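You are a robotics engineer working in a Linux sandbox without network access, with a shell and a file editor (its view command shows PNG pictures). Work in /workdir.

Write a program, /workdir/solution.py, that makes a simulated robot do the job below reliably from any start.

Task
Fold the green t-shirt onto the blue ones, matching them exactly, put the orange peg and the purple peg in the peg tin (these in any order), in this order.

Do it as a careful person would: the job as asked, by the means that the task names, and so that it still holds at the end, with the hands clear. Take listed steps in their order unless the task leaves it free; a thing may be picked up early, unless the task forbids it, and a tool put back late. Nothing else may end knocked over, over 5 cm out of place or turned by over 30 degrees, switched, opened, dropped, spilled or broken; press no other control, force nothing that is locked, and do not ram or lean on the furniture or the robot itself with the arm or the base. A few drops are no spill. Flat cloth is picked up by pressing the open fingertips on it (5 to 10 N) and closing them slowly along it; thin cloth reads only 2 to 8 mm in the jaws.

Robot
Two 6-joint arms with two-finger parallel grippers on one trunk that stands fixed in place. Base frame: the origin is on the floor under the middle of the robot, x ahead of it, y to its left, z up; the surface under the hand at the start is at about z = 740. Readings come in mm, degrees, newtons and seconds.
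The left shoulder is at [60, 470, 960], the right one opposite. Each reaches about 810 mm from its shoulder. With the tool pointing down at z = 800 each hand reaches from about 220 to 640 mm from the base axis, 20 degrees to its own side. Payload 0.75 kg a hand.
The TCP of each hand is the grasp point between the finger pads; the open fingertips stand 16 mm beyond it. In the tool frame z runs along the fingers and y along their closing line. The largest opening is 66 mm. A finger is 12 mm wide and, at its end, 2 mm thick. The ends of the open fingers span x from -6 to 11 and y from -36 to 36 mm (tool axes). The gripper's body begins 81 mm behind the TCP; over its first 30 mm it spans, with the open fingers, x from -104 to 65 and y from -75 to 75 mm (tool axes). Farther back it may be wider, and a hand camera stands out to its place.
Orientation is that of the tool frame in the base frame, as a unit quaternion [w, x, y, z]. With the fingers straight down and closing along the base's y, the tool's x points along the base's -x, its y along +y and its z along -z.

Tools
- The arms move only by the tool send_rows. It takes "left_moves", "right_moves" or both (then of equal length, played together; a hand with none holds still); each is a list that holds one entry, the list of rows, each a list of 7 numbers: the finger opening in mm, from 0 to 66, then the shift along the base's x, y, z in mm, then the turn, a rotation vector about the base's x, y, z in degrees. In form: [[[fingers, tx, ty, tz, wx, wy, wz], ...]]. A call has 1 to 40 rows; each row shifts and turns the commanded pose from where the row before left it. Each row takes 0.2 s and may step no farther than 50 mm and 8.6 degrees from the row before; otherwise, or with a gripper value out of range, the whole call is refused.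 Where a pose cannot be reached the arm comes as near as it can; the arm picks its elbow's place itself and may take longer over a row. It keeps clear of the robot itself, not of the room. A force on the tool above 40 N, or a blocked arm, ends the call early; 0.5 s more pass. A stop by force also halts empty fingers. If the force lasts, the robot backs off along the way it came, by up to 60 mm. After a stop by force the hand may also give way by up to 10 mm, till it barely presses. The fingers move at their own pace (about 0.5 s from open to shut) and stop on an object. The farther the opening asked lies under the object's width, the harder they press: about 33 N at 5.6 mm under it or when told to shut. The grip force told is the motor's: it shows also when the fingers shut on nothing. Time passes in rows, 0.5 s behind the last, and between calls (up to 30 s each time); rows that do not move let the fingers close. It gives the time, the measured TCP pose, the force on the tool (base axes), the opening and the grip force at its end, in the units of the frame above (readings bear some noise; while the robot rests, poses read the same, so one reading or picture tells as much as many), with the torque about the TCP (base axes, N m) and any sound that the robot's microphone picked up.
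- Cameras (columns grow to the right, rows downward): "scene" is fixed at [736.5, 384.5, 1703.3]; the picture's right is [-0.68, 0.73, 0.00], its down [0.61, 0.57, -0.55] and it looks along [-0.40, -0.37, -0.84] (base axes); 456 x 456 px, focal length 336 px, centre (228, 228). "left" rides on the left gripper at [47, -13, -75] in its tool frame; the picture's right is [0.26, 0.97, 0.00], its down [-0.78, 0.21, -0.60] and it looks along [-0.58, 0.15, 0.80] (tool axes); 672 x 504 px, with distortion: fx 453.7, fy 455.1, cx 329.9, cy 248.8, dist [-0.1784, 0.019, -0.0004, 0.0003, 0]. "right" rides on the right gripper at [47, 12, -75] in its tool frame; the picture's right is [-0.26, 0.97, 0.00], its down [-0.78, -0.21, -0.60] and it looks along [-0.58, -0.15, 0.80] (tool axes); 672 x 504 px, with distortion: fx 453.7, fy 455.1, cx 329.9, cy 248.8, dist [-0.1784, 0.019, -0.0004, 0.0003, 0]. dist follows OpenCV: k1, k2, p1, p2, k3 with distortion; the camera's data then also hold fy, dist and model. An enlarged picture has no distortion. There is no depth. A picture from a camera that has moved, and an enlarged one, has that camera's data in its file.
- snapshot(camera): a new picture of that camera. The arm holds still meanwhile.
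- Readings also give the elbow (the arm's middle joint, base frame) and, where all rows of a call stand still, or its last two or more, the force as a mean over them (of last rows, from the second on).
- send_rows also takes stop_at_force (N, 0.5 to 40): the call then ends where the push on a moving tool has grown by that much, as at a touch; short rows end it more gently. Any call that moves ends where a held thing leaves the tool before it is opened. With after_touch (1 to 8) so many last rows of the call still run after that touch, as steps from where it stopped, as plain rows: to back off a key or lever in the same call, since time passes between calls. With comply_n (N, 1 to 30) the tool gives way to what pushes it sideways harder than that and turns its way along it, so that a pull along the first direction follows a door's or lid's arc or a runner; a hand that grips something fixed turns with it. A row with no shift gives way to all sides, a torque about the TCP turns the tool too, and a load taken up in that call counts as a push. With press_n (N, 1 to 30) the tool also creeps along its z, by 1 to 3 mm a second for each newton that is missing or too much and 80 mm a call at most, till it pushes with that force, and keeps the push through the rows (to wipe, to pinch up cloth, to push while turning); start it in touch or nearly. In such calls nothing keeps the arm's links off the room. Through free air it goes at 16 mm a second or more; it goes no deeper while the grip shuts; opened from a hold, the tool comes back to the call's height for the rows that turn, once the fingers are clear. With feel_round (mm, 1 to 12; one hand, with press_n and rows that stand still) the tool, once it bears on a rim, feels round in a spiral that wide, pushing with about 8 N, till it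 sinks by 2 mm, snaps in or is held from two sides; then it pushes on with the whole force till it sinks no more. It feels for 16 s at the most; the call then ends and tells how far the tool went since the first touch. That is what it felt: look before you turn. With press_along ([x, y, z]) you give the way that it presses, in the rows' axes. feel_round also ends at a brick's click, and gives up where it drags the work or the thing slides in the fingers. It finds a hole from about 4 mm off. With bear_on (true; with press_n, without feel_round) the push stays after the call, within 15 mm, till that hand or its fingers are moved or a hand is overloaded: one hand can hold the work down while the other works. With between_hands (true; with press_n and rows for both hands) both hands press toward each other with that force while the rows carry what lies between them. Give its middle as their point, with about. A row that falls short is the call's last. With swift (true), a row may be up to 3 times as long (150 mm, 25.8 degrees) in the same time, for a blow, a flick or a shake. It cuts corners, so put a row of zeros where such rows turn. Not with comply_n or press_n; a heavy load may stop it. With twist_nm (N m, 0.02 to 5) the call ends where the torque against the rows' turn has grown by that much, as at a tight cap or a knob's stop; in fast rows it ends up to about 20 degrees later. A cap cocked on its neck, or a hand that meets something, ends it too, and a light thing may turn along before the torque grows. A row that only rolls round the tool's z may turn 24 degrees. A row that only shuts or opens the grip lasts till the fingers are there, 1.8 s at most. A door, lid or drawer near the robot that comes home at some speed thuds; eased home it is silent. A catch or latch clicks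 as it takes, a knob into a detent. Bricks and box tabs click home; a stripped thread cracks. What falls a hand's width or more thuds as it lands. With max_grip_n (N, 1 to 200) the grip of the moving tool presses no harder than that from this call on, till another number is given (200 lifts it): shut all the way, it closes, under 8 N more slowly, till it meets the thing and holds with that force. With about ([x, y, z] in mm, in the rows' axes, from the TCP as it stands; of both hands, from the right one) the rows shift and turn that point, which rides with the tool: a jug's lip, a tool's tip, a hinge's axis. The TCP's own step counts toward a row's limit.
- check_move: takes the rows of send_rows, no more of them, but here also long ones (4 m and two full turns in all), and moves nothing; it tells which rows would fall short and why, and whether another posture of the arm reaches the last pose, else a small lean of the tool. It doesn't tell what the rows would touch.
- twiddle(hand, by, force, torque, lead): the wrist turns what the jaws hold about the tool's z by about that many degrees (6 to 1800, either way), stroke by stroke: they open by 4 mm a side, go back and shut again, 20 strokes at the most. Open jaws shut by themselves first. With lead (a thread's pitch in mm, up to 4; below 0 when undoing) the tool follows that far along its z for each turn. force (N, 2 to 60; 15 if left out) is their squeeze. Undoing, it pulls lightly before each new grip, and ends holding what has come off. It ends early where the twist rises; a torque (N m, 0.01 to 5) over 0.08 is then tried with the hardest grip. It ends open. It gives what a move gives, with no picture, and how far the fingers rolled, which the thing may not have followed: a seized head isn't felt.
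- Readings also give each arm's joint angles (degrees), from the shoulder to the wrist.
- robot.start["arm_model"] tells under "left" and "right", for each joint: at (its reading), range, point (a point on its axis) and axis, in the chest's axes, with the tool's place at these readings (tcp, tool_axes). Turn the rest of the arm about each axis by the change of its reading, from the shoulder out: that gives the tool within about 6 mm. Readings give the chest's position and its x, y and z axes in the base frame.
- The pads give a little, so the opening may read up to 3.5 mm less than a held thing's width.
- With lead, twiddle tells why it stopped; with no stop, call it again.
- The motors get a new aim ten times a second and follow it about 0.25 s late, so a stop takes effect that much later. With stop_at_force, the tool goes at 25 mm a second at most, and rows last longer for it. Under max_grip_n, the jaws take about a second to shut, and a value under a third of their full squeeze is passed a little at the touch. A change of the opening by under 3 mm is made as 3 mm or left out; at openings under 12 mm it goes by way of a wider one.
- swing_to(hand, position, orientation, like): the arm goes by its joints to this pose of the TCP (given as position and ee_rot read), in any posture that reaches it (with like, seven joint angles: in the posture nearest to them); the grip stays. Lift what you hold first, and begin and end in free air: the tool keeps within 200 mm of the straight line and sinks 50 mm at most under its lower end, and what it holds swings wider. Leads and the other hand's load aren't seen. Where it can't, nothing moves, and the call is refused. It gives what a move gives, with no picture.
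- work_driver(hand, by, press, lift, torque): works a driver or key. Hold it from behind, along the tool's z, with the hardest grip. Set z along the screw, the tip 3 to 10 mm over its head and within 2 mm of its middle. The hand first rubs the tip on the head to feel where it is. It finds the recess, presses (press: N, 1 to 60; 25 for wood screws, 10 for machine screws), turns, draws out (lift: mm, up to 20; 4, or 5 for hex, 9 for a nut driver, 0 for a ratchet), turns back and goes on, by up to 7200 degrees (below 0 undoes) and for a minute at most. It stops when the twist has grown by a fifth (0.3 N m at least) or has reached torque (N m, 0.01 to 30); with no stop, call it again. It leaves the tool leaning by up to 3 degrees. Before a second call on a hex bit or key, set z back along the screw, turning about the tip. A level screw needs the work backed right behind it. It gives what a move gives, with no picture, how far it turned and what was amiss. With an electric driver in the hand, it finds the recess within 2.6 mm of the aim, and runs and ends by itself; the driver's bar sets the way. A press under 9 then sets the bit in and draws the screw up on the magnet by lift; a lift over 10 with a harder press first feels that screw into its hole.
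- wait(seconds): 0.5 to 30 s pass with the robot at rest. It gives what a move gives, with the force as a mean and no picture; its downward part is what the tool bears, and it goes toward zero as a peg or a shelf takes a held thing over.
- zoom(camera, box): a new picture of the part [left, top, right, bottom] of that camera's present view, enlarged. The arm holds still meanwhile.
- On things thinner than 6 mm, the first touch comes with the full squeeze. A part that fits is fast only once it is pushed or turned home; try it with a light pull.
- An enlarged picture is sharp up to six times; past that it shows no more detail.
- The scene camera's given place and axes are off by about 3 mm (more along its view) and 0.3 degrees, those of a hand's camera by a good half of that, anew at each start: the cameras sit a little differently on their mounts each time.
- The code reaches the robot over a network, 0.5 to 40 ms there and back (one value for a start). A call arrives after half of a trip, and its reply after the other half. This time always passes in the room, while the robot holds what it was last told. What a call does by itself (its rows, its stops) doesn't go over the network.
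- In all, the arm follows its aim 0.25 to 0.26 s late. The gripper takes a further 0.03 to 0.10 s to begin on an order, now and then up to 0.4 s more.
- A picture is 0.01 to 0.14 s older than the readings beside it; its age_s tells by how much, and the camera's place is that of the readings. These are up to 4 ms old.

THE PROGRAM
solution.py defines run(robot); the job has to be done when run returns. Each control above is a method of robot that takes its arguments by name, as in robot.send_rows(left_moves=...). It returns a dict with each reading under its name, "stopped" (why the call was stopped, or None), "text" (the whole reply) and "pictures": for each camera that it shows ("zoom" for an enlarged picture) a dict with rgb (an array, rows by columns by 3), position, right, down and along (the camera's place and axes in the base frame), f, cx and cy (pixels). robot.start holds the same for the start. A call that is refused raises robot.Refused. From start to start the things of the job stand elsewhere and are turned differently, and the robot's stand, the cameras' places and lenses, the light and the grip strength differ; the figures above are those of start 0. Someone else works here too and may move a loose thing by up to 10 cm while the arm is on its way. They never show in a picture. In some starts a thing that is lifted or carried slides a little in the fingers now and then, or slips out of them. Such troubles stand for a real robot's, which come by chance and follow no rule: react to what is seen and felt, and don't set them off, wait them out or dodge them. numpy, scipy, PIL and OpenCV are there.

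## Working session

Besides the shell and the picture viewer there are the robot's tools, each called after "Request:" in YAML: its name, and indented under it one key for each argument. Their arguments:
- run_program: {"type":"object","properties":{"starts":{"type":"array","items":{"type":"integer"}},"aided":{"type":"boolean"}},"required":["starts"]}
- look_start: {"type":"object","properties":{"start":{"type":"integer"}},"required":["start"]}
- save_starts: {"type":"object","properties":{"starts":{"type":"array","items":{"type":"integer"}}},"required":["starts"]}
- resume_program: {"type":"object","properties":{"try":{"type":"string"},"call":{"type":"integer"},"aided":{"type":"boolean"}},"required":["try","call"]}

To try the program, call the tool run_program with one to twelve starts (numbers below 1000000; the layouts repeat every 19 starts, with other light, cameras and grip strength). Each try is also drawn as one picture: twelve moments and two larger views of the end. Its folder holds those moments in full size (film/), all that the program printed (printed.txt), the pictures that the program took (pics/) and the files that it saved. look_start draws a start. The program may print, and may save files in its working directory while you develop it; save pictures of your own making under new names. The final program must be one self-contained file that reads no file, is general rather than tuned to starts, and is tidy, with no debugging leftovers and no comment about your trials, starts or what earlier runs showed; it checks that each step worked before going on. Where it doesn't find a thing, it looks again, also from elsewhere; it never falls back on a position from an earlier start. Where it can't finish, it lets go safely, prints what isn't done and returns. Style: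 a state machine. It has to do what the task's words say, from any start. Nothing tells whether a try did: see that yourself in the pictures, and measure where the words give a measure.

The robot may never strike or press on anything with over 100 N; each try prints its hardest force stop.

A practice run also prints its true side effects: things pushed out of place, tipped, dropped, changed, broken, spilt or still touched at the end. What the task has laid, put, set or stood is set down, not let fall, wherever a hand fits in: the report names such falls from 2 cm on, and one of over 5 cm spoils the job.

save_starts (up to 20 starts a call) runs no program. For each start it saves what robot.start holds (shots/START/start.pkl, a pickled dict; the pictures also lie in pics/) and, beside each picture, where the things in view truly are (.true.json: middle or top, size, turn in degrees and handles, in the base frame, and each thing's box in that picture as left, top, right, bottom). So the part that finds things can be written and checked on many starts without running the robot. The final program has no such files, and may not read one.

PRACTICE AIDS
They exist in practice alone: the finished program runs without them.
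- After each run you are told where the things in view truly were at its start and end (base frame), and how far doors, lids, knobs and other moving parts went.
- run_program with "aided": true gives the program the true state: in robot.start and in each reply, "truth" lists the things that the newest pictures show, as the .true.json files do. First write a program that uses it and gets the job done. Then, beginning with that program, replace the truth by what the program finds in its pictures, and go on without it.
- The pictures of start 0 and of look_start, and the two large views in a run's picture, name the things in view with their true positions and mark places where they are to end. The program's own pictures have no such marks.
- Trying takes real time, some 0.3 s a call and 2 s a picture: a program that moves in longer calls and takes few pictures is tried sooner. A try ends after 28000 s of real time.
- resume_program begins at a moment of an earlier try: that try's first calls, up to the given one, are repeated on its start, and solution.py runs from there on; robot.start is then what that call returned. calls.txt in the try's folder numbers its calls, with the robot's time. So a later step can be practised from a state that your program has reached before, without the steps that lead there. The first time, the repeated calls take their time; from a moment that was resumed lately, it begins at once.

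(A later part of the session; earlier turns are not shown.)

```bash
cd /workdir; cat dev/p4_job.py
```

```text
# ---------------------------------------------------------------- the job

PEGS = ("orange", "purple")
SHIRT_REGION = (150, 760, -480, 320)
STRIP_REGION = (160, 720, -480, 200)
PILE_REGION = (150, 600, -760, -220)
TIN_REGION = (360, 800, -700, -180)
PEG_REGIONS = ((150, 720, -160, 580), (150, 760, -720, -100))
# Looks at the open shirt: at which (u, v), with what roll and lean of the hand, leaning which way.
CALIBRATION_LOOKS = ((260, 170, -90, 35, -60), (360, 180, -45, 20, 30), (40, 150, 0, 50, -90),
                     (360, 180, 45, 20, 0), (360, 180, 45, 50, -60))

FOLDING_PLACES = ((208, -2), (204, 10), (202, 22))  # of the shirt: both hands reach every fold
SLEEVE_GRIPS = ((336, 228), (328, 223), (320, 218))  # (u, v) near a sleeve's end
SLEEVE_OPENING = 42.0
SIDE_CREASE = 92.0   # v of the side folds
LOOSE_CORNER = 100.0  # v beyond which a corner of the hem has not rolled in
HEM_CREASE = 212.0   # u about which the hem half turns
HEM_LANDING = -7.0   # v at which its middle is laid
STACK_BITE = 44.0    # how far in from its side the folded shirt is taken
STACK_GRIP = 127.0   # and how far from its fold
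STACK_LEAN = 34.0
STACK_DRAW = np.array([-4.0, -17.0])  # for the cloth that the turn takes up
STACK_SKEW = -3.0    # for the collar that trails
# The turn onto the pile: share of the way across, height of the fingertips, lean of the hand.
STACK_LEGS = (((0.04, 49, -35), (0.16, 87, -30), (0.32, 112, -13), (0.5, 126, 8), (0.66, 138, 28),
               (0.79, 142, 45)), ((0.88, 112, 58), (0.93, 91, 65)), ((0.97, 75, 68), (1, 65, 68)))
STROKE_HEIGHT = 57.0  # of fingertips that bear lightly on the stack
MOST_STROKES = 4
CREASED = 300        # square mm of creases that call for another stroke
NEAT = 25.0          # how far an edge of the folded shirt may lie from the pile's
CLOTH, BOTH_HALVES, PEG_WIDTH = 0.6, 6.3, 9.0  # the least that the jaws read on each

RELAY = spot(340, 0)          # both hands reach a peg that lies here
TIN_APPROACH = spot(520, -150)  # from here on the way to the tin is clear of the pile
PEG_CARRY = 38.0


class State(Enum):
    CALIBRATE = auto()
    INSPECT = auto()
    CLEAR_PEGS = auto()
    CENTRE_SHIRT = auto()
    FOLD_RIGHT = auto()
    FOLD_LEFT = auto()
    TUCK_CORNER = auto()
    FOLD_HEM = auto()
    BRING_ALONGSIDE = auto()
    STACK = auto()
    CHECK_STACK = auto()
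    SMOOTH_STACK = auto()
    FETCH_PEG = auto()
    STOW_PEG = auto()
    CHECK_TIN = auto()
    WITHDRAW = auto()
    DONE = auto()


AFTER_STAGE = ((OPEN, State.CLEAR_PEGS), (ONE_SIDE, State.FOLD_LEFT), (STRIP, State.TUCK_CORNER),
               (PACKET, State.BRING_ALONGSIDE))
# Where the job is taken up after a move was stopped; from other states, at INSPECT.
AFTER_STOP = {State.CALIBRATE: State.CALIBRATE, State.STACK: State.CHECK_STACK,
              State.CHECK_STACK: State.CHECK_STACK, State.SMOOTH_STACK: State.CHECK_STACK,
              State.FETCH_PEG: State.FETCH_PEG, State.STOW_PEG: State.CHECK_TIN,
              State.CHECK_TIN: State.CHECK_TIN, State.WITHDRAW: State.WITHDRAW}
MOST_VISITS = {State.INSPECT: 30, State.CLEAR_PEGS: 20, State.CENTRE_SHIRT: 14,
               State.TUCK_CORNER: 8, State.BRING_ALONGSIDE: 12, State.CHECK_STACK: 16,
               State.FETCH_PEG: 30, State.STOW_PEG: 14, State.CHECK_TIN: 16}  # of other states, 5


class Job:
    """The state machine. Each state's method does one step and names the next state."""

    def __init__(self, robot):
        self.rig = Rig(robot)
        self.visits = Counter()
        self.attempt = 0
        self.expected = [(OPEN, SHIRT_REGION)]  # stages the shirt may be at, the likeliest first
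        self.shirt = self.pile = self.tin = self.doubted_tin = self.peg = None
        self.extent = None  # of the folded shirt: its least and greatest (u, v)
        self.stroke = None  # over the stack: its start and its draw, as (u, v), and its force
        self.slides = 0
        self.stacked = False
        self.pegs_left = list(PEGS)

    def run(self, state=State.CALIBRATE):
        while state is not State.DONE:
            self.visits[state] += 1
            self.attempt = self.visits[state]
            if self.attempt > MOST_VISITS.get(state, 5):
                raise Trouble(f"the step {state.name} does not succeed")
            try:
                state = getattr(self, state.name.lower())()
            except Stopped:
                self.let_go()
                state = AFTER_STOP.get(state, State.INSPECT)

    def undone(self):
        shirt = [] if self.stacked else ["folding the green t-shirt neatly onto the blue ones"]
        return shirt + [f"putting the {colour} peg in the tin" for colour in self.pegs_left]

    def let_go(self):
        """Set down what the hands hold, open them and draw them clear."""
        for hand, arm in self.rig.arm.items():
            if arm.holds(CLOTH):
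                with suppress(Stopped):
                    self.rig.move(hand, Step(rows=25), press=3)
            if arm.tip[2] < TABLE + 150:
                back = arm.tip + arm.turn.apply([0, 0, -35])
                with suppress(Stopped):
                    self.rig.move(hand, Step(arm.tip, opening=np.clip(arm.width, 24, 66)), Step())
                with suppress(Stopped):
                    self.rig.move(hand, Step(back, stride=15), Step(back + 80 * UP))

    def withdraw(self):
        self.rig.park(TIN_REGION)
        return State.DONE

    # ---- finding things

    def views(self, region, height):
        """Views of a region: from the scene camera, then from a hand that looks down on it."""
        self.rig.park(region)
        yield self.rig.scene_view(region, height)
        x, y = np.mean(region[:2]), np.mean(region[2:])
        hand = "left" if y > 0 else "right"
        side, quarter = SIDE[hand], (region[3] - region[2]) / 4
        for across in (0, quarter, -quarter):
            tip = spot(np.clip(x - 110, 310, 450), side * max(side * (y + across), 20), 250)
            self.rig.travel(hand, tip, fingers_down(0, 18, 180), opening=66)
            yield self.rig.hand_view(hand, region, height)

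    def find(self, name, see, regions, height):
        for region in regions:
            for view in self.views(region, height):
                found = see(view)
                if found is not None:
                    return found
        raise Trouble(f"the {name} is not to be seen")

    def find_shirt(self, stage, region):
        return self.find("shirt", lambda view: see_shirt(view, stage), [region, SHIRT_REGION],
                         np.mean(stage.heights))

    def find_peg(self, colour):
        return self.find(colour + " peg", lambda view: see_peg(view, colour), PEG_REGIONS, 8)

    def find_tin(self):
        """The tin, its u pointing to the robot's right."""
        tin = self.find("tin", see_tin, [TIN_REGION], 30)
        return Frame(tin.x, tin.y, wrap(tin.yaw + 70, 180) - 70)

    def calibrate(self):
        """Learn how the arms' readings and the scene camera are off, by looking at the shirt."""
        def from_scene():
            self.rig.park(SHIRT_REGION)
            view = self.rig.scene_view(SHIRT_REGION, 3)
            return None, None, view.eye, rays_to_rim(view, 90)

        frame = self.find_shirt(OPEN, SHIRT_REGION).frame
        sightings = [from_scene()]
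        for u, v, roll, lean, toward in CALIBRATION_LOOKS:
            routes = {}
            for hand, side in SIDE.items():
                point = frame.at(u, side * v)
                heading = self.rig.arm[hand].heading(point)
                turn = fingers_down(heading + side * roll, lean, heading + side * toward)
                tip = point + turn.apply(FINGERTIPS - CAMERA - 270 * CLEAR_SIGHT)
                routes[hand] = self.rig.route(hand, tip, turn, opening=66)
            self.rig.play(routes, settle=True)
            for hand, arm in self.rig.arm.items():
                view = self.rig.hand_view(hand, SHIRT_REGION, 3)
                sightings.append((hand, arm.joints, view.eye, rays_to_rim(view, 60)))
        sightings.append(from_scene())
        agreed = self.rig.calibrate([s for s in sightings if len(s[-1]) > 20], frame)
        return State.INSPECT if agreed or self.attempt >= 3 else State.CALIBRATE

    def inspect(self):
        """See how far the folding has got, and go on from there."""
        seen = []
        for stage, region in self.expected:
            shirt = see_shirt(next(self.views(region, np.mean(stage.heights))), stage)
            seen += [shirt] if shirt else []
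            if shirt and shirt.share > 0.92:
                break
        self.shirt = max(seen or [self.find_shirt(*self.expected[0])], key=lambda s: s.share)
        if self.shirt.share < 0.55 or np.any(self.shirt.widths > 140):
            raise Trouble("the shirt does not lie as it should")
        return next(state for stage, state in AFTER_STAGE if stage is self.shirt.stage)

    # ---- making room

    def room_by_tin(self, frame, grip=SLEEVE_GRIPS[0]):
        """How far the outer finger keeps from the tin's rim when it takes the right sleeve."""
        finger = [(grip[0] + u, -grip[1] - SLEEVE_OPENING - v)
                  for u in (-18, 0, 18) for v in (0, 25)]
        return from_polygon(frame.to_base(finger), self.tin.to_base(TIN.outline))[0].min()

    def pull_needed(self):
        """The shift that brings the open shirt within reach of both hands and clear of the tin."""
        frame = self.shirt.frame
        for x, y in FOLDING_PLACES:
            pull = np.array([x - frame.x, y - frame.at(SLEEVE_GRIPS[0][0], 0)[1], 0])
            if self.room_by_tin(frame.shifted(pull)) > 15:
                break
        roomy = self.room_by_tin(frame, SLEEVE_GRIPS[-1]) > 10 or np.linalg.norm(pull) < 8
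        return np.zeros(3) if roomy and abs(pull[0]) < 13 and -16 < pull[1] < 16 else pull

    def room_for(self, peg):
        """How far a peg lies from where the shirt is pulled and its left sleeve taken."""
        pull = self.pull_needed()
        points = peg.to_base([(u, 0) for u in (-44, -22, 0, 22, 44)])
        gaps = [from_polygon(points, self.shirt.outline() + t * pull[:2])[0].min()
                for t in np.linspace(0, 1, 6)]
        u, v = SLEEVE_GRIPS[0]
        finger = self.shirt.frame.at(u, v + SLEEVE_OPENING + 4) + pull
        return min(*gaps, np.linalg.norm(points - finger[:2], axis=1).min() - 12)

    def free_place(self, peg, other):
        """The nearest place for a peg that is clear of the shirt and of the other peg."""
        places = [Frame(x, y, peg.yaw) for x in range(300, 580, 30) for y in range(240, 540, 30)]
        places = [p for p in places if self.room_for(p) > 60 and not p.near(other, 125, 180)]
        if not places:
            raise Trouble("there is no room to set a peg aside")
        return min(places, key=lambda p: np.hypot(p.x - peg.x, p.y - peg.y)).at(0, 0)

    def clear_pegs(self):
        """Set aside a peg that lies in the way of the folding."""
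        pegs = {colour: self.find_peg(colour) for colour in PEGS}
        self.tin = self.find_tin()
        for colour, peg in pegs.items():
            if self.room_for(peg) < 24:
                other = next(p for c, p in pegs.items() if c != colour)
                place = self.free_place(peg, other)
                obstacles = [self.shirt.outline(), other.to_base(PEG.outline)]
                if self.pick_peg("left", colour, peg, obstacles):
                    self.set_peg("left", place)
                return State.INSPECT
        return State.CENTRE_SHIRT

    def centre_shirt(self):
        """Slide the shirt by its leading part, under the fingertips of one hand."""
        pull = self.pull_needed()
        length = np.linalg.norm(pull)
        if length == 0 or (self.attempt > 4 and length < 30):
            return State.FOLD_RIGHT
        start = self.shirt.frame.at(SHIRT_MIDDLE, 0) + 130 * pull / length
        hand = "left" if start[1] > -70 else "right"
        arm = self.rig.arm[hand]
        self.rig.travel(hand, start + 45 * UP, fingers_down(arm.heading(start)), opening=50)
        self.touch_down(hand, start)
        self.rig.move(hand, Step(arm.aim + pull * (1 + 6 / length), stride=14), press=5)
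        self.rig.move(hand, Step(np.r_[arm.tip[:2], TABLE + 60], stride=20))
        return State.INSPECT

    # ---- handling cloth

    def touch_down(self, hand, tip, force=6):
        self.rig.move(hand, Step(tip + 20 * UP, stride=20), Step(tip + 7 * UP, rows=2))
        self.rig.move(hand, Step(rows=5), press=force)

    def pinch(self, hand, grip, inward, turn, opening, bite=None, thickness=0.0, least=CLOTH):
        """Pin the cloth at grip with one finger and sweep its edge up with the other.

        A close look first corrects the place: by the outline, or by the edge lying bite outside.
        Returns where the grip was made, or None if the edge wasn't there or the jaws read too thin.
        """
        arm, across = self.rig.arm[hand], turn.apply([0, 1, 0])
        back = across * np.sign(across @ way(inward)) * (-1, -1, 1)
        hover = grip + back * opening / 2 + thickness / 2 * UP
        self.rig.travel(hand, hover + 65 * UP, turn, opening)
        self.rig.move(hand, Step(hover + 40 * UP, rows=2), settle=True)
        view = self.rig.hand_view(hand, around(hover, 65 + 1.25 * thickness), 5 + thickness / 3)
        shift = (see_shift(view, self.shirt.outline()) if bite is None
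                 else see_edge(view, grip - bite * way(inward), inward))
        if shift is not None:
            grip = grip + shift
        elif self.attempt == 1:
            return None
        self.touch_down(hand, grip + back * opening / 2)
        closing = arm.aim + max(arm.push - 12, 0) * arm.give() * UP - back * (opening - 13) / 2
        with suppress(Stopped):
            self.rig.move(hand, Step(closing, opening=13, rows=3),
                          Step(closing - 6.5 * back * (1, 1, 0), opening=0), Step(rows=2),
                          press=None if back[2] > 0.25 else 6)
        if arm.holds(least, 14):
            return grip
        outside = arm.tip - (bite or 0) * way(inward)
        self.rig.move(hand, Step(arm.tip + 2 * UP), Step(opening=25), Step(),
                      Step(outside + 20 * UP, stride=15), Step(outside + 90 * UP))
        return None

    def lay_over(self, hand, grip, reach, rise, forward):
        """Carry pinched cloth inward over the shirt in an arc, and let go of it."""
        arm, yaw = self.rig.arm[hand], self.shirt.frame.yaw
        inward, ahead = way(yaw - SIDE[hand] * 90), way(yaw)
        arc = []
        for angle in np.radians(np.arange(22.5, 181, 22.5)):
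            done = (1 - np.cos(angle)) / 2
            arc.append(Step(grip + (5 + reach * done) * inward + forward * done ** 2 * ahead
                            + (4 + 28 * done + rise * np.sin(angle)) * UP, stride=25))
        self.rig.move(hand, *arc)
        back = max(forward, 0)
        beyond = arm.aim + 22 * inward - 0.4 * back * ahead
< truncated lines 305-350 >
... else 33

        def turn(hand, lean, done):
            pitch = first_pitch - (first_pitch + 12) * done
            return tilt(pitch, frame.yaw + 180) * fingers_down(
                frame.yaw + SIDE[hand] * (190 * done - 12), lean, frame.yaw - SIDE[hand] * 90)

        grips = {}
        for hand in ("right", "left"):
            inward = frame.yaw - SIDE[hand] * 90
            edge = frame.at(u, SIDE[hand] * self.shirt.half_width(u))
            grip = self.pinch(hand, edge + bite * way(inward), inward, turn(hand, 5, 0),
                              opening=bite + 21, bite=bite)
            if grip is None:
                self.release_edges(grips)
                return State.INSPECT
            grips[hand] = grip - 5 * way(inward)
            lifted = grips[hand] + 16 * UP + 6 * way(frame.yaw)
            self.rig.move(hand, Step(lifted, turn(hand, 48, 0), rows=9))
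        radius = HEM_CREASE - u
        astray = frame.to_own(sum(grips.values()) / 2)[1] - HEM_LANDING
        arcs = {hand: [] for hand in grips}
        for angle in range(15, 181, 15):
            done, rise = angle / 180, np.sin(np.radians(angle))
            shift = ((6 * (1 - done) + radius * (1 - np.cos(np.radians(angle)))) * way(frame.yaw)
                     - astray * done * way(frame.yaw + 90)
                     + (16 + 19 * done + 0.65 * radius * rise) * UP)
            for hand, grip in grips.items():
                arcs[hand].append(Step(grip + shift, turn(hand, 48 + 32 * rise, done)))
        try:
            self.rig.play(arcs)
        except Stopped:
            tip = self.rig.arm["right"].tip
            reached = np.argmin([np.linalg.norm(step.tip - tip) for step in arcs["right"]])
            self.rig.play({hand: arc[reached::-1] for hand, arc in arcs.items()})
        self.release_edges(grips)
        return State.INSPECT

    def release_edges(self, hands):
        paths = {}
        for hand in hands:
            place, out = self.rig.arm[hand].aim, way(self.shirt.frame.yaw + SIDE[hand] * 85)
            paths[hand] = [Step(opening=24), Step(), Step(place + 45 * out + 18 * UP, stride=15),
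                           Step(place + 80 * out + 90 * UP)]
        if paths:
            self.rig.play(paths)

    def bring_alongside(self):
        """Slide the folded shirt under the fingertips to the pile's side."""
        self.pile = self.find("pile", see_pile, [PILE_REGION], 25)
        if self.shirt.frame.near(self.pile, FOLDED_WIDTH + 90, 180):
            self.pile = see_pile(self.rig.overhead_view("right", self.pile, 30)) or self.pile
            view = self.rig.overhead_view("right", self.shirt.frame, 20)
            self.shirt = see_shirt(view, PACKET) or self.shirt
            self.extent = see_extent(view, self.shirt.frame)
        frame, arm = self.shirt.frame, self.rig.arm["right"]
        start, goal = frame.at(0, 0), self.pile.at(0, FOLDED_WIDTH + 15)
        goal[0] = max(goal[0], BODY_FRONT + FOLDED_LENGTH / 2 + 12)
        angle, length = self.pile.yaw - frame.yaw, np.linalg.norm(goal - start)
        self.expected = [(PACKET, around((start + goal) / 2, 180 + length / 2))]
        alongside = length < 22 + 3 * self.slides and abs(angle) < 6 + self.slides
        if alongside and self.extent is not None:
            return State.STACK
        self.slides += 1
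        yaw = arm.heading(start) - angle / 2
        self.rig.travel("right", start + 70 * UP, fingers_down(yaw), opening=66)
        self.touch_down("right", start + 12 * UP, force=8)
        level, steps = (arm.aim[2] - TABLE) * UP, []
        end = goal + level + 12 * (goal - start) / length
        if start[0] > end[0] + 60:
            steps = [Step(spot(end[0] + 30, max(start[1] - 80, end[1])) + level, stride=15)]
        self.rig.move("right", *steps, Step(end, fingers_down(yaw + angle), stride=15), press=8)
        self.rig.move("right", Step(np.r_[arm.tip[:2], TABLE + 80], stride=20))
        self.expected = [(PACKET, around(goal, 180))]
        return State.INSPECT

    def stack(self):
        """Take the folded shirt by its far side and turn it over onto the pile like a page."""
        shirt, frame, pile, arm = self.shirt, self.shirt.frame, self.pile, self.rig.arm["right"]
        fold, bite = self.extent[0, 0], STACK_BITE + 3 * min(self.attempt - 1, 2)
        if self.pinch("right", frame.at(fold + STACK_GRIP, shirt.widths[0] - bite), frame.yaw - 90,
                      fingers_down(frame.yaw, STACK_LEAN, frame.yaw - 90), 66, bite, thickness=40,
                      least=BOTH_HALVES if self.attempt < 3 else CLOTH) is None:
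            return State.INSPECT
        start, (u, v) = pile.to_own(arm.aim), frame.to_own(arm.tip)
        end = STACK_DRAW + (self.fold_on_pile() + u - fold, self.extent[:, 1].mean() - v)
        miss = np.zeros(3)
        for leg in STACK_LEGS:
            steps = []
            for done, height, lean in leg:
                place = start + (end - start) * (min(done / 0.66, 1), done)
                yaw = pile.yaw + STACK_SKEW * done
                turn = fingers_down(yaw, lean, yaw + 90)
                steps.append(Step(pile.at(*place, height) - miss, turn, stride=16))
            self.rig.move("right", *steps)
            miss = arm.tip - arm.aim
        back = arm.aim_turn.apply([0, 0, -1])
        self.rig.move("right", Step(opening=24), Step(),
                      Step(arm.aim + 55 * back - 15 * UP, stride=15),
                      Step(arm.aim + 80 * back + 60 * UP))
        return State.CHECK_STACK

    def fold_on_pile(self):
        """The u at which the fold is to lie: the shirt centred, unless it might touch the trunk."""
        gap = max(self.pile.x - FOLDED_LENGTH / 2 - BODY_FRONT, 0)
        inset = 9 + 1.3 * abs(self.pile.yaw) - gap / 2
        return max(-np.ptp(self.extent[:, 0]) / 2, inset - FOLDED_LENGTH / 2)

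    def next_stroke(self, side):
        """The stroke that the stack needs most, or None.

        A light one smooths the side that was held. Under a firm one the whole shirt follows by
        about half the way, and its upper half a little farther, covering what shows of the lower.
        """
        middle = self.extent.mean(0)
        if side.creases > CREASED or self.visits[State.SMOOTH_STACK] == 0:
            length = np.clip(min(14 + 1.5 * side.showing, 24 + 1.6 * middle[1]), 14, 40)
            length = 45 if side.creases > CREASED else length
            return (-20, side.edge + 8 + length), (0, -length), None
        wanted = max(3 * (side.showing - 8), min(2 * middle[1], side.showing + 8))
        across = min(wanted, 2 * (middle[1] + 15), 30)
        if across > 12:
            return (-20, side.edge + 22), (0, -across), 4
        along = self.fold_on_pile() - self.extent[0, 0]
        off = np.abs(np.abs(self.extent[:, 0]) - FOLDED_LENGTH / 2).max()
        if abs(along) > (5 if off > NEAT - 6 else 13):
            length = min(12 + 1.3 * abs(along), 35)
            return middle + (np.copysign(50, along), 0), (np.copysign(length, along), 0), 4
        return None

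    def check_stack(self):
        """Measure from above how the green shirt lies on the blue ones."""
        view = self.rig.overhead_view("right", self.pile, 55)
        pile = see_pile_again(view, self.pile)
        extent = see_extent(view, pile)
        if extent is None or np.any(np.abs(extent.mean(0)) > FOLDED / 2):
            return State.INSPECT
        self.pile, self.extent = pile, extent
        self.stroke = self.next_stroke(see_held_side(view, pile))
        if self.stroke and self.visits[State.SMOOTH_STACK] < MOST_STROKES:
            return State.SMOOTH_STACK
        off = np.abs(np.abs(extent) - FOLDED / 2).max()
        if off > 2 * NEAT:
            raise Trouble(f"the green shirt lies {off:.0f} mm off an edge of the pile")
        self.stacked = off <= NEAT
        return State.FETCH_PEG

    def smooth_stack(self):
        """Set the open fingertips on the stack, one behind the other, and draw them over it."""
        (start, draw, force), pile, arm = self.stroke, self.pile, self.rig.arm["right"]
        side = np.sign(wrap(pile.yaw + 180 - arm.heading(pile.at(0, 0))))
        turn = fingers_down(pile.yaw + 90 * side)
        self.rig.travel("right", pile.at(*start, 115), turn, opening=66)
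        self.rig.move("right", Step(pile.at(*start, STROKE_HEIGHT), stride=15), settle=True)
        if force:
            self.rig.move("right", Step(rows=5), press=force)
        end = arm.aim + pile.at(*draw) - pile.at(0, 0)
        self.rig.move("right", Step(end, stride=7), press=force)
        self.rig.move("right", Step(np.r_[arm.tip[:2], TABLE + 115], stride=20))
        return State.CHECK_STACK

    # ---- handling pegs

    def peg_grip(self, hand, peg, obstacles):
        """Where along a peg, and with what turn, the hand takes it with most room."""
        def room(along):
            fingers = peg.to_base([(along, v) for v in (-24, 24)])
            gaps = [from_polygon(fingers, outline)[0].min() for outline in obstacles]
            return min(*gaps, peg.at(along, 0)[0] - BODY_FRONT - 35, 20) - abs(along) / 10

        tip = peg.at(max((0, -10, 10, -20, 20), key=room), 0, 3)
        heading = self.rig.arm[hand].heading(tip)
        yaw = heading + wrap(peg.yaw - heading, 180)
        turns = [fingers_down(yaw, lean, 180) for lean in (0, 8, 16, 24)]
        return tip, next((turn for turn in turns if clears_body(tip, turn)), turns[-1])

    def pick_peg(self, hand, colour, peg, obstacles=()):
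        """Take a peg up off the table. False if it is no longer there or was missed."""
        arm = self.rig.arm[hand]
        for _ in range(4):
            tip, turn = self.peg_grip(hand, peg, obstacles)
            self.rig.travel(hand, tip + 75 * UP, turn, opening=46)
            self.rig.move(hand, Step(tip + 50 * UP, rows=2), settle=True)
            expected, peg = peg, see_peg(self.rig.hand_view(hand, around(tip, 150), 8), colour)
            if peg is None:
                return False
            if peg.near(expected, 20, 15):
                break
        tip, turn = self.peg_grip(hand, peg, obstacles)
        self.rig.move(hand, Step(tip + 30 * UP, turn, rows=2))
        self.touch_down(hand, tip, force=3)
        tip[2] = arm.tip[2] + 4
        slant = abs(arm.turn.apply([0, 1, 0])[2])
        self.rig.move(hand, Step(tip, rows=2), Step(tip - 12 * slant * UP, opening=22, rows=2),
                      Step(opening=0), Step())
        if arm.holds(PEG_WIDTH):
            clear = np.r_[max(tip[0], BODY_FRONT + 90), tip[1:]]
            self.rig.move(hand, Step(tip + 12 * UP, rows=2), Step(clear + 12 * UP, stride=20),
                          Step(clear + PEG_CARRY * UP, rows=2))
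        if arm.holds(PEG_WIDTH):
            return True
        self.rig.move(hand, Step(opening=46), Step(arm.aim + 70 * UP))
        return False

    def set_peg(self, hand, place):
        """Carry the peg low to a place on the table and set it down there."""
        arm = self.rig.arm[hand]
        legs = 1 + int(np.linalg.norm(place - arm.aim) / 200)
        for waypoint in np.linspace(arm.aim, place + PEG_CARRY * UP, legs + 1)[1:]:
            self.rig.move(hand, Step(waypoint, stride=30), settle=True)
        if arm.holds(PEG_WIDTH):
            self.touch_down(hand, place + 5 * UP, force=3)
        self.release_peg(hand)

    def release_peg(self, hand):
        arm = self.rig.arm[hand]
        level = np.r_[arm.aim[:2], arm.tip[2]]
        self.rig.move(hand, Step(level), Step(opening=22), Step(level + 25 * UP, rows=2),
                      Step(level + 85 * UP, stride=30))

    def fetch_peg(self):
        """Bring the next peg to where the right hand reaches it."""
        pegs = {colour: self.find_peg(colour) for colour in self.pegs_left}
        reach = {colour: np.linalg.norm((peg.at(0, 0) - self.rig.arm["right"].shoulder)[:2])
                 for colour, peg in pegs.items()}
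        self.pegs_left.sort(key=reach.get)
        colour, *others = self.pegs_left
        self.peg = colour, pegs[colour], [pegs[other].to_base(PEG.outline) for other in others]
        if reach[colour] < 590 or pegs[colour].y < 0:
            return State.STOW_PEG
        if self.pick_peg("left", *self.peg):
            self.set_peg("left", RELAY)
        return State.FETCH_PEG

    def stow_peg(self):
        """Set the next peg down in the tin, lengthwise, each peg on its own side."""
        colour, peg, obstacles = self.peg
        arm, across = self.rig.arm["right"], 10 if len(self.pegs_left) > 1 else -10
        self.tin = tin = self.find_tin()
        if not self.pick_peg("right", colour, peg, obstacles + [tin.to_base(TIN.outline)]):
            return State.FETCH_PEG
        if arm.aim[1] > TIN_APPROACH[1]:
            self.rig.travel("right", TIN_APPROACH + PEG_CARRY * UP, fingers_down(tin.yaw),
                            height=PEG_CARRY)
        self.rig.travel("right", tin.at(-52, across, 72), fingers_down(tin.yaw), height=72)
        seen = see_tin_again(self.rig.hand_view("right", around(tin.at(0, 0), 130), TIN.high), tin)
        if seen is None and not (self.doubted_tin and self.doubted_tin.near(tin, 8, 5)):
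            self.doubted_tin = tin
            return self.take_peg_back()
        self.tin = tin = seen or tin
        self.rig.move("right", Step(tin.at(0, across, 76), fingers_down(tin.yaw), stride=20),
                      Step(tin.at(0, across, 60), rows=3), settle=True)
        self.rig.move("right", Step(rows=20), press=3)
        if arm.tip[2] > TABLE + 32:
            return self.take_peg_back()
        self.release_peg("right")
        return State.CHECK_TIN

    def take_peg_back(self):
        """Lay the peg down on the free table, to look again with empty hands."""
        self.rig.move("right", Step(np.r_[self.rig.arm["right"].aim[:2], TABLE + 76], stride=20),
                      Step(TIN_APPROACH + 76 * UP), Step(TIN_APPROACH + PEG_CARRY * UP))
        self.set_peg("right", TIN_APPROACH)
        return State.FETCH_PEG

    def check_tin(self):
        """Look into the tin, and count what is not seen in it as still to be put there."""
        for _ in range(2):
            turn = fingers_down(self.tin.yaw)
            self.rig.travel("right", self.tin.at(-55, 0, 150), turn, opening=66)
            view = self.rig.hand_view("right", around(self.tin.at(0, 0), 130), TIN.high)
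            tin = see_tin_again(view, self.tin)
            if tin is not None:
                break
            self.tin = self.find_tin()
        self.pegs_left = [c for c in self.pegs_left if not see_in_tin(view, tin or self.tin, c)]
        return State.FETCH_PEG if self.pegs_left else State.WITHDRAW


def run(robot):
    job = Job(robot)
    try:
        job.run()
    except (Trouble, robot.Refused) as trouble:
        print(f"Stopped because {trouble}.")
        with suppress(Trouble, robot.Refused):
            job.let_go()
    for step in job.undone():
        print(f"Not done: {step}.")
```

```bash
cd /workdir; sed -n 303,352p dev/p4_job.py
```

```text
        back = max(forward, 0)
        beyond = arm.aim + 22 * inward - 0.4 * back * ahead
        self.rig.move(hand, Step(opening=35), Step(), Step(beyond, stride=15),
                      Step(beyond + 70 * UP - 1.5 * back * way(arm.heading(beyond))))

    def fold_side(self, hand, u, v):
        """Carry a sleeve over the body in a low arc; that side of the shirt rolls in after it."""
        frame, side = self.shirt.frame, SIDE[hand]
        grip = self.pinch(hand, frame.at(u, side * v), frame.yaw - side * 90,
                          fingers_down(frame.yaw), SLEEVE_OPENING)
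        if grip is not None:
            radius = v - SIDE_CREASE - 5
            self.lay_over(hand, grip, 2 * radius, radius / 2, 20)

    def fold_right(self):
        self.expected = [(ONE_SIDE, STRIP_REGION), (OPEN, SHIRT_REGION)]
        roomy = [grip for grip in SLEEVE_GRIPS if self.room_by_tin(self.shirt.frame, grip) > 10]
        self.fold_side("right", *(roomy[0] if roomy else SLEEVE_GRIPS[-1]))
        return State.INSPECT

    def fold_left(self):
        self.expected = [(STRIP, STRIP_REGION), (ONE_SIDE, SHIRT_REGION)]
        self.fold_side("left", *SLEEVE_GRIPS[0])
        return State.INSPECT

    def tuck_corner(self):
        """If a corner of the hem has not rolled in with its side, lift it and lay it over."""
        frame, hand = self.shirt.frame, max(SIDE, key=self.shirt.hem_reach)
        reach = self.shirt.hem_reach(hand)
        if reach < LOOSE_CORNER or self.attempt > 2:
            return State.FOLD_HEM
        self.expected = [(STRIP, STRIP_REGION)]
        place = frame.at(max(55, BODY_FRONT + 80 - frame.x), SIDE[hand] * (reach - 28))
        grip = self.pinch(hand, place, frame.yaw - SIDE[hand] * 90, fingers_down(frame.yaw),
                          opening=42, bite=22)
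        if grip is not None:
            self.lay_over(hand, grip, reach - 55, 45, -10)
        return State.INSPECT

    def fold_hem(self):
        """Take both edges near the hem and turn that half over like a page, rolling the wrists."""
        frame = self.shirt.frame
        self.expected = [(PACKET, around(frame.at(SHIRT_LENGTH - FOLDED_LENGTH / 2, 0), 180)),
                         (STRIP, STRIP_REGION)]
        nearest = min(frame.at(0, v)[0] for v in (-70, 70))
        u = max(40, BODY_FRONT + 60 - nearest)
        first_pitch = np.clip((BODY_FRONT + 90 - nearest - u) / 2, 0, 15)
        bite = 26 if self.attempt == 1 else 33

        def turn(hand, lean, done):
```

```bash
cd /workdir; cat dev/p2_see.py
```

```text
# ---------------------------------------------------------------- the things' shapes

SHIRT_LENGTH = 451.0
SHIRT_MIDDLE = 235.0
NECK = [(440, 65), (451, 54), (440, 35), (434, 12)]
OPEN_SIDE = [(0, 166.5), (264, 167), (247, 203), (337, 258), (346, 252), (409, 140)]
FOLDED_LENGTH, FOLDED_WIDTH = FOLDED = np.array([229.0, 189.0])


def mirrored(left, right=None):
    """A clockwise outline from its left half, listed from back to front."""
    return np.array(left + [(u, -v) for u, v in reversed(right or left)], float)


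@dataclass
class Solid:
    """A thing whose outline, in its own frame, stands between two heights."""
    outline: np.ndarray
    low: float
    high: float
    grounds: tuple = ("wood",)

    @property
    def size(self):
        return np.ptp(self.outline, axis=0)


PILE = Solid(mirrored([(-112, 72), (-100, 85), (82, 88), (95, 62), (106, 50), (97, 22)]), 7, 36)
TIN = Solid(mirrored([(-64, 35), (-57, 42), (57, 42), (64, 35)]), 4, 45)
PEG = Solid(mirrored([(-43, 7.5), (43, 7.5)]), 3, 13, ("wood", "green", "blue"))


def folded_side(near, far):
    """A side folded in, by its half width at the hem and at the shoulder."""
    return [(0, near), (440 - (far - 65) * 0.42, far)]


def open_shape():
    """The shirt's outline in its own frame: u from the hem to the collar."""
    return mirrored(OPEN_SIDE + NECK)


def one_side_shape(near, far):
    return mirrored(OPEN_SIDE + NECK, folded_side(near, far) + NECK)


def strip_shape(near, far):
    return mirrored(folded_side(near, far) + NECK)


def packet_shape(half_width):
    """The fully folded shirt, about its middle."""
    collar = [(u - SHIRT_LENGTH + FOLDED_LENGTH / 2, v)
              for u, v in folded_side(0, half_width)[1:] + NECK]
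    return mirrored([(-FOLDED_LENGTH / 2, half_width)] + collar)


@dataclass
class Stage:
    """A stage of the folding: the outline, how many half widths it takes, its edges' heights."""
    shape: callable
    widths: int
    heights: tuple


OPEN = Stage(open_shape, 0, (2, 4))
ONE_SIDE = Stage(one_side_shape, 2, (3, 7))
STRIP = Stage(strip_shape, 2, (5, 13))
PACKET = Stage(packet_shape, 1, (6, 19))


# ---------------------------------------------------------------- seeing

def project(picture, points):
    """The pixels at which points show in a picture (far outside it if they don't)."""
    rays = np.asarray(points, float) - picture["position"]
    depth = np.maximum(rays @ picture["along"], 1e-3)
    x, y = rays @ picture["right"] / depth, rays @ picture["down"] / depth
    if picture.get("dist") is not None:
        k1, k2, p1, p2, k3 = picture["dist"]
        r2 = np.minimum(x * x + y * y, 1.6)
        gain = 1 + r2 * (k1 + r2 * (k2 + r2 * k3))
        x, y = (x * gain + 2 * p1 * x * y + p2 * (r2 + 2 * x * x),
                y * gain + 2 * p2 * x * y + p1 * (r2 + 2 * y * y))
    return np.stack([picture["cx"] + picture["f"] * x,
                     picture["cy"] + picture.get("fy", picture["f"]) * y], -1)


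def corrected(picture, shift, turn):
    """The picture with its camera's place and axes put right."""
    axes = {name: turn.apply(np.array(picture[name], float)) for name in ("right", "down", "along")}
    return {**picture, **axes, "position": picture["position"] + shift}


def around(point, reach):
    """A square region of the table: (least x, most x, least y, most y)."""
    return point[0] - reach, point[0] + reach, point[1] - reach, point[1] + reach


def distance_to(mask):
    return cv2.distanceTransform(np.uint8(~mask), cv2.DIST_L2, 3)


class TopView:
    """A picture redrawn from straight above, a pixel to the mm, and sorted by colour."""

    def __init__(self, picture, region, height):
        self.eye = np.asarray(picture["position"], float)
        self.z = TABLE + height
        x, y = np.mgrid[region[0]:region[1], region[2]:region[3]]
        self.corner = np.array([region[0], region[2]])
        pixels = np.float32(project(picture, np.dstack([x, y, np.full(x.shape, self.z)])) - 0.5)
        size = np.array(picture["rgb"].shape[1::-1])
        seen = ((pixels > 1) & (pixels < size - 2)).all(-1)
        for z in BODY_HEIGHTS:
            seen &= x + (self.eye[0] - x) * max(z - self.z, 0) / (self.eye[2] - self.z) > BODY_FRONT
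        pixels = np.clip(pixels, 0, size - 1).astype(np.float32)
        self.rgb = cv2.remap(picture["rgb"], pixels, None, cv2.INTER_LINEAR)
        smooth = cv2.GaussianBlur(np.float32(self.rgb) / 255, (0, 0), 1.0)
        hue, depth, light = cv2.split(cv2.cvtColor(smooth, cv2.COLOR_RGB2HSV))
        self.hue = hue = (hue + 25) % 360 - 25

        def tint(low, high, least_depth, least_light):
            return seen & (hue > low) & (hue < high) & (depth > least_depth) & (light > least_light)

        lit_wood = tint(24, 66, 0.2, 0.42)

        def of_wood(values, otherwise):
            return np.median(values[lit_wood]) if lit_wood.any() else otherwise

        redness = np.log((smooth[..., 0] + 0.02) / (smooth[..., 1] + 0.02))
        shade = np.clip((0.92 - light / of_wood(light, 0.8)) / 0.22, 0, 1)
        ruddy = redness > of_wood(redness, 0.2) + 0.19 + 0.12 * shade
        usual = of_wood(depth, 0.4)
        self.colour = {
            "green": tint(72, 165, 0.25, 0.09),
            "blue": tint(195, 240, 0.24, 0.07),
            "purple": tint(250, 335, 0.22, 0.12),
            "red": tint(-25, 14, 0.45, 0.12),
            "orange": tint(5, 36, 0.45, 0.2) & ruddy,
            "wood": tint(13, 66, 0.55 * usual, 0.42) | tint(13, 66, 0.8 * usual, 0.16),
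        }

    def patches(self, colour, least_area):
        """The patches of a colour, holes filled, the largest first."""
        mask = cv2.morphologyEx(np.uint8(self.colour[colour]), cv2.MORPH_OPEN, np.ones((3, 3)))
        mask = cv2.morphologyEx(mask, cv2.MORPH_CLOSE, np.ones((5, 5)))
        rims = cv2.findContours(mask, cv2.RETR_EXTERNAL, cv2.CHAIN_APPROX_NONE)[0]
        rims = sorted((r for r in rims if cv2.contourArea(r) >= least_area),
                      key=cv2.contourArea, reverse=True)
        return [cv2.drawContours(np.zeros_like(mask), [r], -1, 1, -1) > 0 for r in rims]

    def all_patches(self, colour, least_area):
        return np.any([np.zeros(self.hue.shape, bool), *self.patches(colour, least_area)], axis=0)

    def points(self, mask):
        return np.argwhere(mask) + self.corner

    def rim(self, patch, grounds=("wood",)):
        """Points where a patch truly ends: not where the robot or the picture's edge cuts it."""
        ground = np.any([self.colour[g] for g in grounds], axis=0) & ~patch
        ground = cv2.morphologyEx(np.uint8(ground), cv2.MORPH_OPEN, np.ones((4, 4))) > 0
        to_patch, to_ground = distance_to(patch), distance_to(ground)
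        own = to_patch <= to_ground
        return self.points(own & (distance_to(~own) < 1.2) & (to_ground < 7)).astype(float)

    def silhouette(self, solid, frame):
        """The outline that a solid has in this view: each side from its foot or from its top."""
        corners = frame.to_base(solid.outline)
        ends = np.stack([corners, np.roll(corners, -1, axis=0)], 1) - self.eye[:2]
        (ax, ay), (bx, by) = ends.transpose(1, 2, 0)
        height = np.where(ay * bx > ax * by, solid.high, solid.low)
        scale = (self.eye[2] - self.z) / (self.eye[2] - TABLE - height)
        return (self.eye[:2] + ends * scale[:, None, None]).reshape(-1, 2)


@dataclass
class Fit:
    """An outline laid over rim points."""
    values: np.ndarray  # x, y, yaw and whatever else was left free
    share: float        # of the points that lie on the outline
    hold: float         # mm of rim that fix it in its loosest direction

    @property
    def frame(self):
        return Frame(*self.values[:3])


def fit_outline(points, outline, guesses, near=6.0):
    """Lay outline(*values) over the points from each guess; all its sides may shrink a little."""
    if len(points) < 36:
        return Fit(np.array(guesses[0], float), 0.0, 0.0)
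    every = max(3.0, len(points) / 250)
    points = np.random.default_rng(0).permutation(points)[:int(len(points) / every)]

    def misses(values, guess):
        gaps = from_polygon(points, outline(*values[:-1]))[0] - values[-1]
        return np.r_[gaps, 0.03 * (values[:-1] - guess), [0.15 * values[-1]] * 100]

    results = []
    for guess in guesses:
        values = np.r_[guess, 0.0]
        for scale in (4 * near, near / 2):
            result = least_squares(misses, values, loss="cauchy", f_scale=scale,
                                   max_nfev=30, args=(guess,))
            values = result.x
        results.append(result)
    best = min(results, key=lambda result: result.cost).x
    gaps, ways = from_polygon(points, outline(*best[:-1]))
    on = ways[np.abs(gaps - best[-1]) < near]
    return Fit(best[:-1], len(on) / len(points), every * np.linalg.eigvalsh(on.T @ on)[0])


def fit_solid(view, points, solid, guesses, near):
    return fit_outline(points, lambda *pose: view.silhouette(solid, Frame(*pose)), guesses, near)


def see_solid(view, colour, solid, yaws=None):
    """The frame of a solid of this colour, or None. Without yaws it may lie any way."""
    length, width = solid.size
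    for patch in view.patches(colour, length * width / 4)[:4]:
        points = view.points(patch)
        if len(points) > 3.5 * length * width:
            continue
        axis = bearing(np.linalg.eigh(np.cov(points.T))[1][:, 1])
        guesses = [(*(points.mean(0) + shift * way(yaw)[:2]), yaw)
                   for yaw in yaws or axis + np.arange(0, 180, 45) for shift in (-20, 20)]
        fit = fit_solid(view, view.rim(patch, solid.grounds), solid, guesses, min(7, width / 3.5))
        if fit.share > 0.6 and fit.hold > width / 4:
            return Frame(*fit.values[:2], wrap(fit.values[2], 180))
    return None


def see_peg(view, colour):
    return see_solid(view, colour, PEG)


def see_pile(view):
    return see_solid(view, "blue", PILE, yaws=(-15, 15))


def see_pile_again(view, pile):
    """The pile's frame, shifted as far as blue shows beyond where the pile was thought to end."""
    points = view.points(view.all_patches("blue", 200))
    scale = (view.eye[2] - TABLE - PILE.high) / (view.eye[2] - view.z)
    points = view.eye[:2] + scale * (points - view.eye[:2])
    own = np.r_[pile.to_own(points), [FOLDED / 2, -FOLDED / 2]]
    return Frame(*pile.at(*own.min(0) + own.max(0))[:2], pile.yaw)


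def see_tin(view):
    return see_solid(view, "red", TIN)


def see_tin_again(view, tin):
    """The tin's frame from the part of it that shows past the fingers, or None if it has gone."""
    fit = fit_solid(view, view.rim(view.all_patches("red", 120)), TIN, [(tin.x, tin.y, tin.yaw)], 4)
    return fit.frame if fit.share > 0.7 and fit.hold > 12 and fit.frame.near(tin, 25, 12) else None


def see_in_tin(view, tin, colour):
    """Whether a peg shows through the tin's mouth, in a view drawn at the height of its rim."""
    peg, red = view.colour[colour], view.colour["red"]
    if colour == "orange" and red.any():
        peg = peg & (view.hue > np.median(view.hue[red]) + 7)
    points = view.points(cv2.morphologyEx(np.uint8(peg), cv2.MORPH_OPEN, np.ones((3, 3))) > 0)
    return (np.abs(tin.to_own(points)) < TIN.size / 2 - 4).all(1).sum() > 120


def see_extent(view, frame):
    """The least and the greatest (u, v) of the folded shirt in a frame, or None."""
    patches = view.patches("green", FOLDED_LENGTH * FOLDED_WIDTH / 3)
    if not patches:
        return None
    return np.percentile(frame.to_own(view.points(patches[0])), (0.05, 99.95), axis=0)


@dataclass
class HeldSide:
    """How the stacked shirt lies at its right side, where it was held."""
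    edge: float     # v at which its upper half ends
    showing: float  # how far its lower half shows beyond that
    creases: int    # the area of the upper half, in square mm, that is shaded as creases are


def see_held_side(view, pile):
    """The right side of the stack, by its shading: the upper half's edge casts a shadow."""
    u, v = np.mgrid[-70:65, -150:30]
    pixels = np.float32(pile.to_base(np.dstack([u, v])) - view.corner)[..., ::-1].copy()
    layers = (view.all_patches("green", 1500), distance_to(~view.colour["green"]),
              np.log(view.rgb[..., 1] + 8.0))
    inside, plain, light = (cv2.remap(np.float32(layer), pixels, None, cv2.INTER_LINEAR)
                            for layer in layers)
    rim = np.polyval(np.polyfit(u[:, 0], (inside > 0.5).argmax(1), 2), u[:, :1])
    inward = np.clip(rim.astype(int) + np.arange(3, 42), 0, light.shape[1] - 1)
    border = np.take_along_axis(cv2.GaussianBlur(light, (0, 0), 0.8), inward, 1)
    rise = cv2.blur(border[:, 4:] - border[:, :-4], (1, 15))
    showing = np.median(np.where(rise.max(1) > 0.15, rise.argmax(1) + 5, 0))
    edge, below_collar = v[:, :1] + rim + showing, u[:, :1] < 25
    steep = np.hypot(*np.gradient(cv2.GaussianBlur(light, (0, 0), 1.5))) > 0.03
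    creases = steep & (plain > 7) & (v > edge + 12) & below_collar
    return HeldSide(edge[below_collar].mean(), showing, creases.sum())


def shirt_rim(view):
    return view.rim(view.all_patches("green", 1500), ("wood", "blue"))


def rays_to_rim(view, most):
    """Rays from the camera to points on the shirt's rim, leaving out those seen at a slant."""
    rim = shirt_rim(view)
    rays = np.c_[rim, np.full(len(rim), view.z)] - view.eye
    rays = rays[np.linalg.norm(rays, axis=1) < -2 * rays[:, 2]]
    return np.random.default_rng(0).permutation(rays)[:most]


@dataclass
class Shirt:
    """The shirt as it lies: its stage, frame and half widths, the share of its rim that fits."""
    stage: Stage
    frame: Frame
    widths: np.ndarray
    share: float
    rim: np.ndarray

    def outline(self):
        return self.frame.to_base(self.stage.shape(*self.widths))

    def half_width(self, u):
        return float(np.interp(u, *self.stage.shape(*self.widths)[:2].T))

    def hem_reach(self, side):
        """How far the cloth reaches out to the left or the right near the hem."""
        u, v = self.frame.to_own(self.rim).T
        return np.max(SIDE[side] * v[u < 70], initial=0)


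def see_shirt(view, stage):
    """The shirt, taken to be at this stage, or None if too little of it shows."""
    def outline(x, y, yaw, *widths):
        return view.silhouette(Solid(stage.shape(*widths), *stage.heights), Frame(x, y, yaw))

    points = shirt_rim(view)
    if len(points) < 180:
        return None
    widths = [FOLDED_WIDTH / 2] * stage.widths
    usual = stage.shape(*widths)
    centre = (usual.min(0) + usual.max(0)) / 2
    middle = (points.min(0) + points.max(0)) / 2
    guesses = [(*(middle - Frame(0, 0, yaw).to_base(centre)), yaw, *widths) for yaw in (-15, 0, 15)]
    fit = fit_outline(points, outline, guesses, near=8.0)
    return Shirt(stage, fit.frame, fit.values[3:], fit.share, points) if fit.hold > 40 else None


def see_edge(view, edge, inward):
    """The shift from the point edge to where the shirt's rim runs in a close view, or None."""
    depth, along = Frame(*edge[:2], inward).to_own(shirt_rim(view)).T
    near = (np.abs(along) < 40) & (np.abs(depth) < 45)
    return np.median(depth[near]) * way(inward) if near.sum() > 15 else None


def see_shift(view, outline):
    """The shift from the outline to where the shirt's rim runs in a close view, or None."""
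    fit = fit_outline(shirt_rim(view), lambda x, y: outline + (x, y), [(0.0, 0.0)])
    return np.r_[fit.values, 0] if fit.share > 0.5 and np.linalg.norm(fit.values) < 40 else None
```

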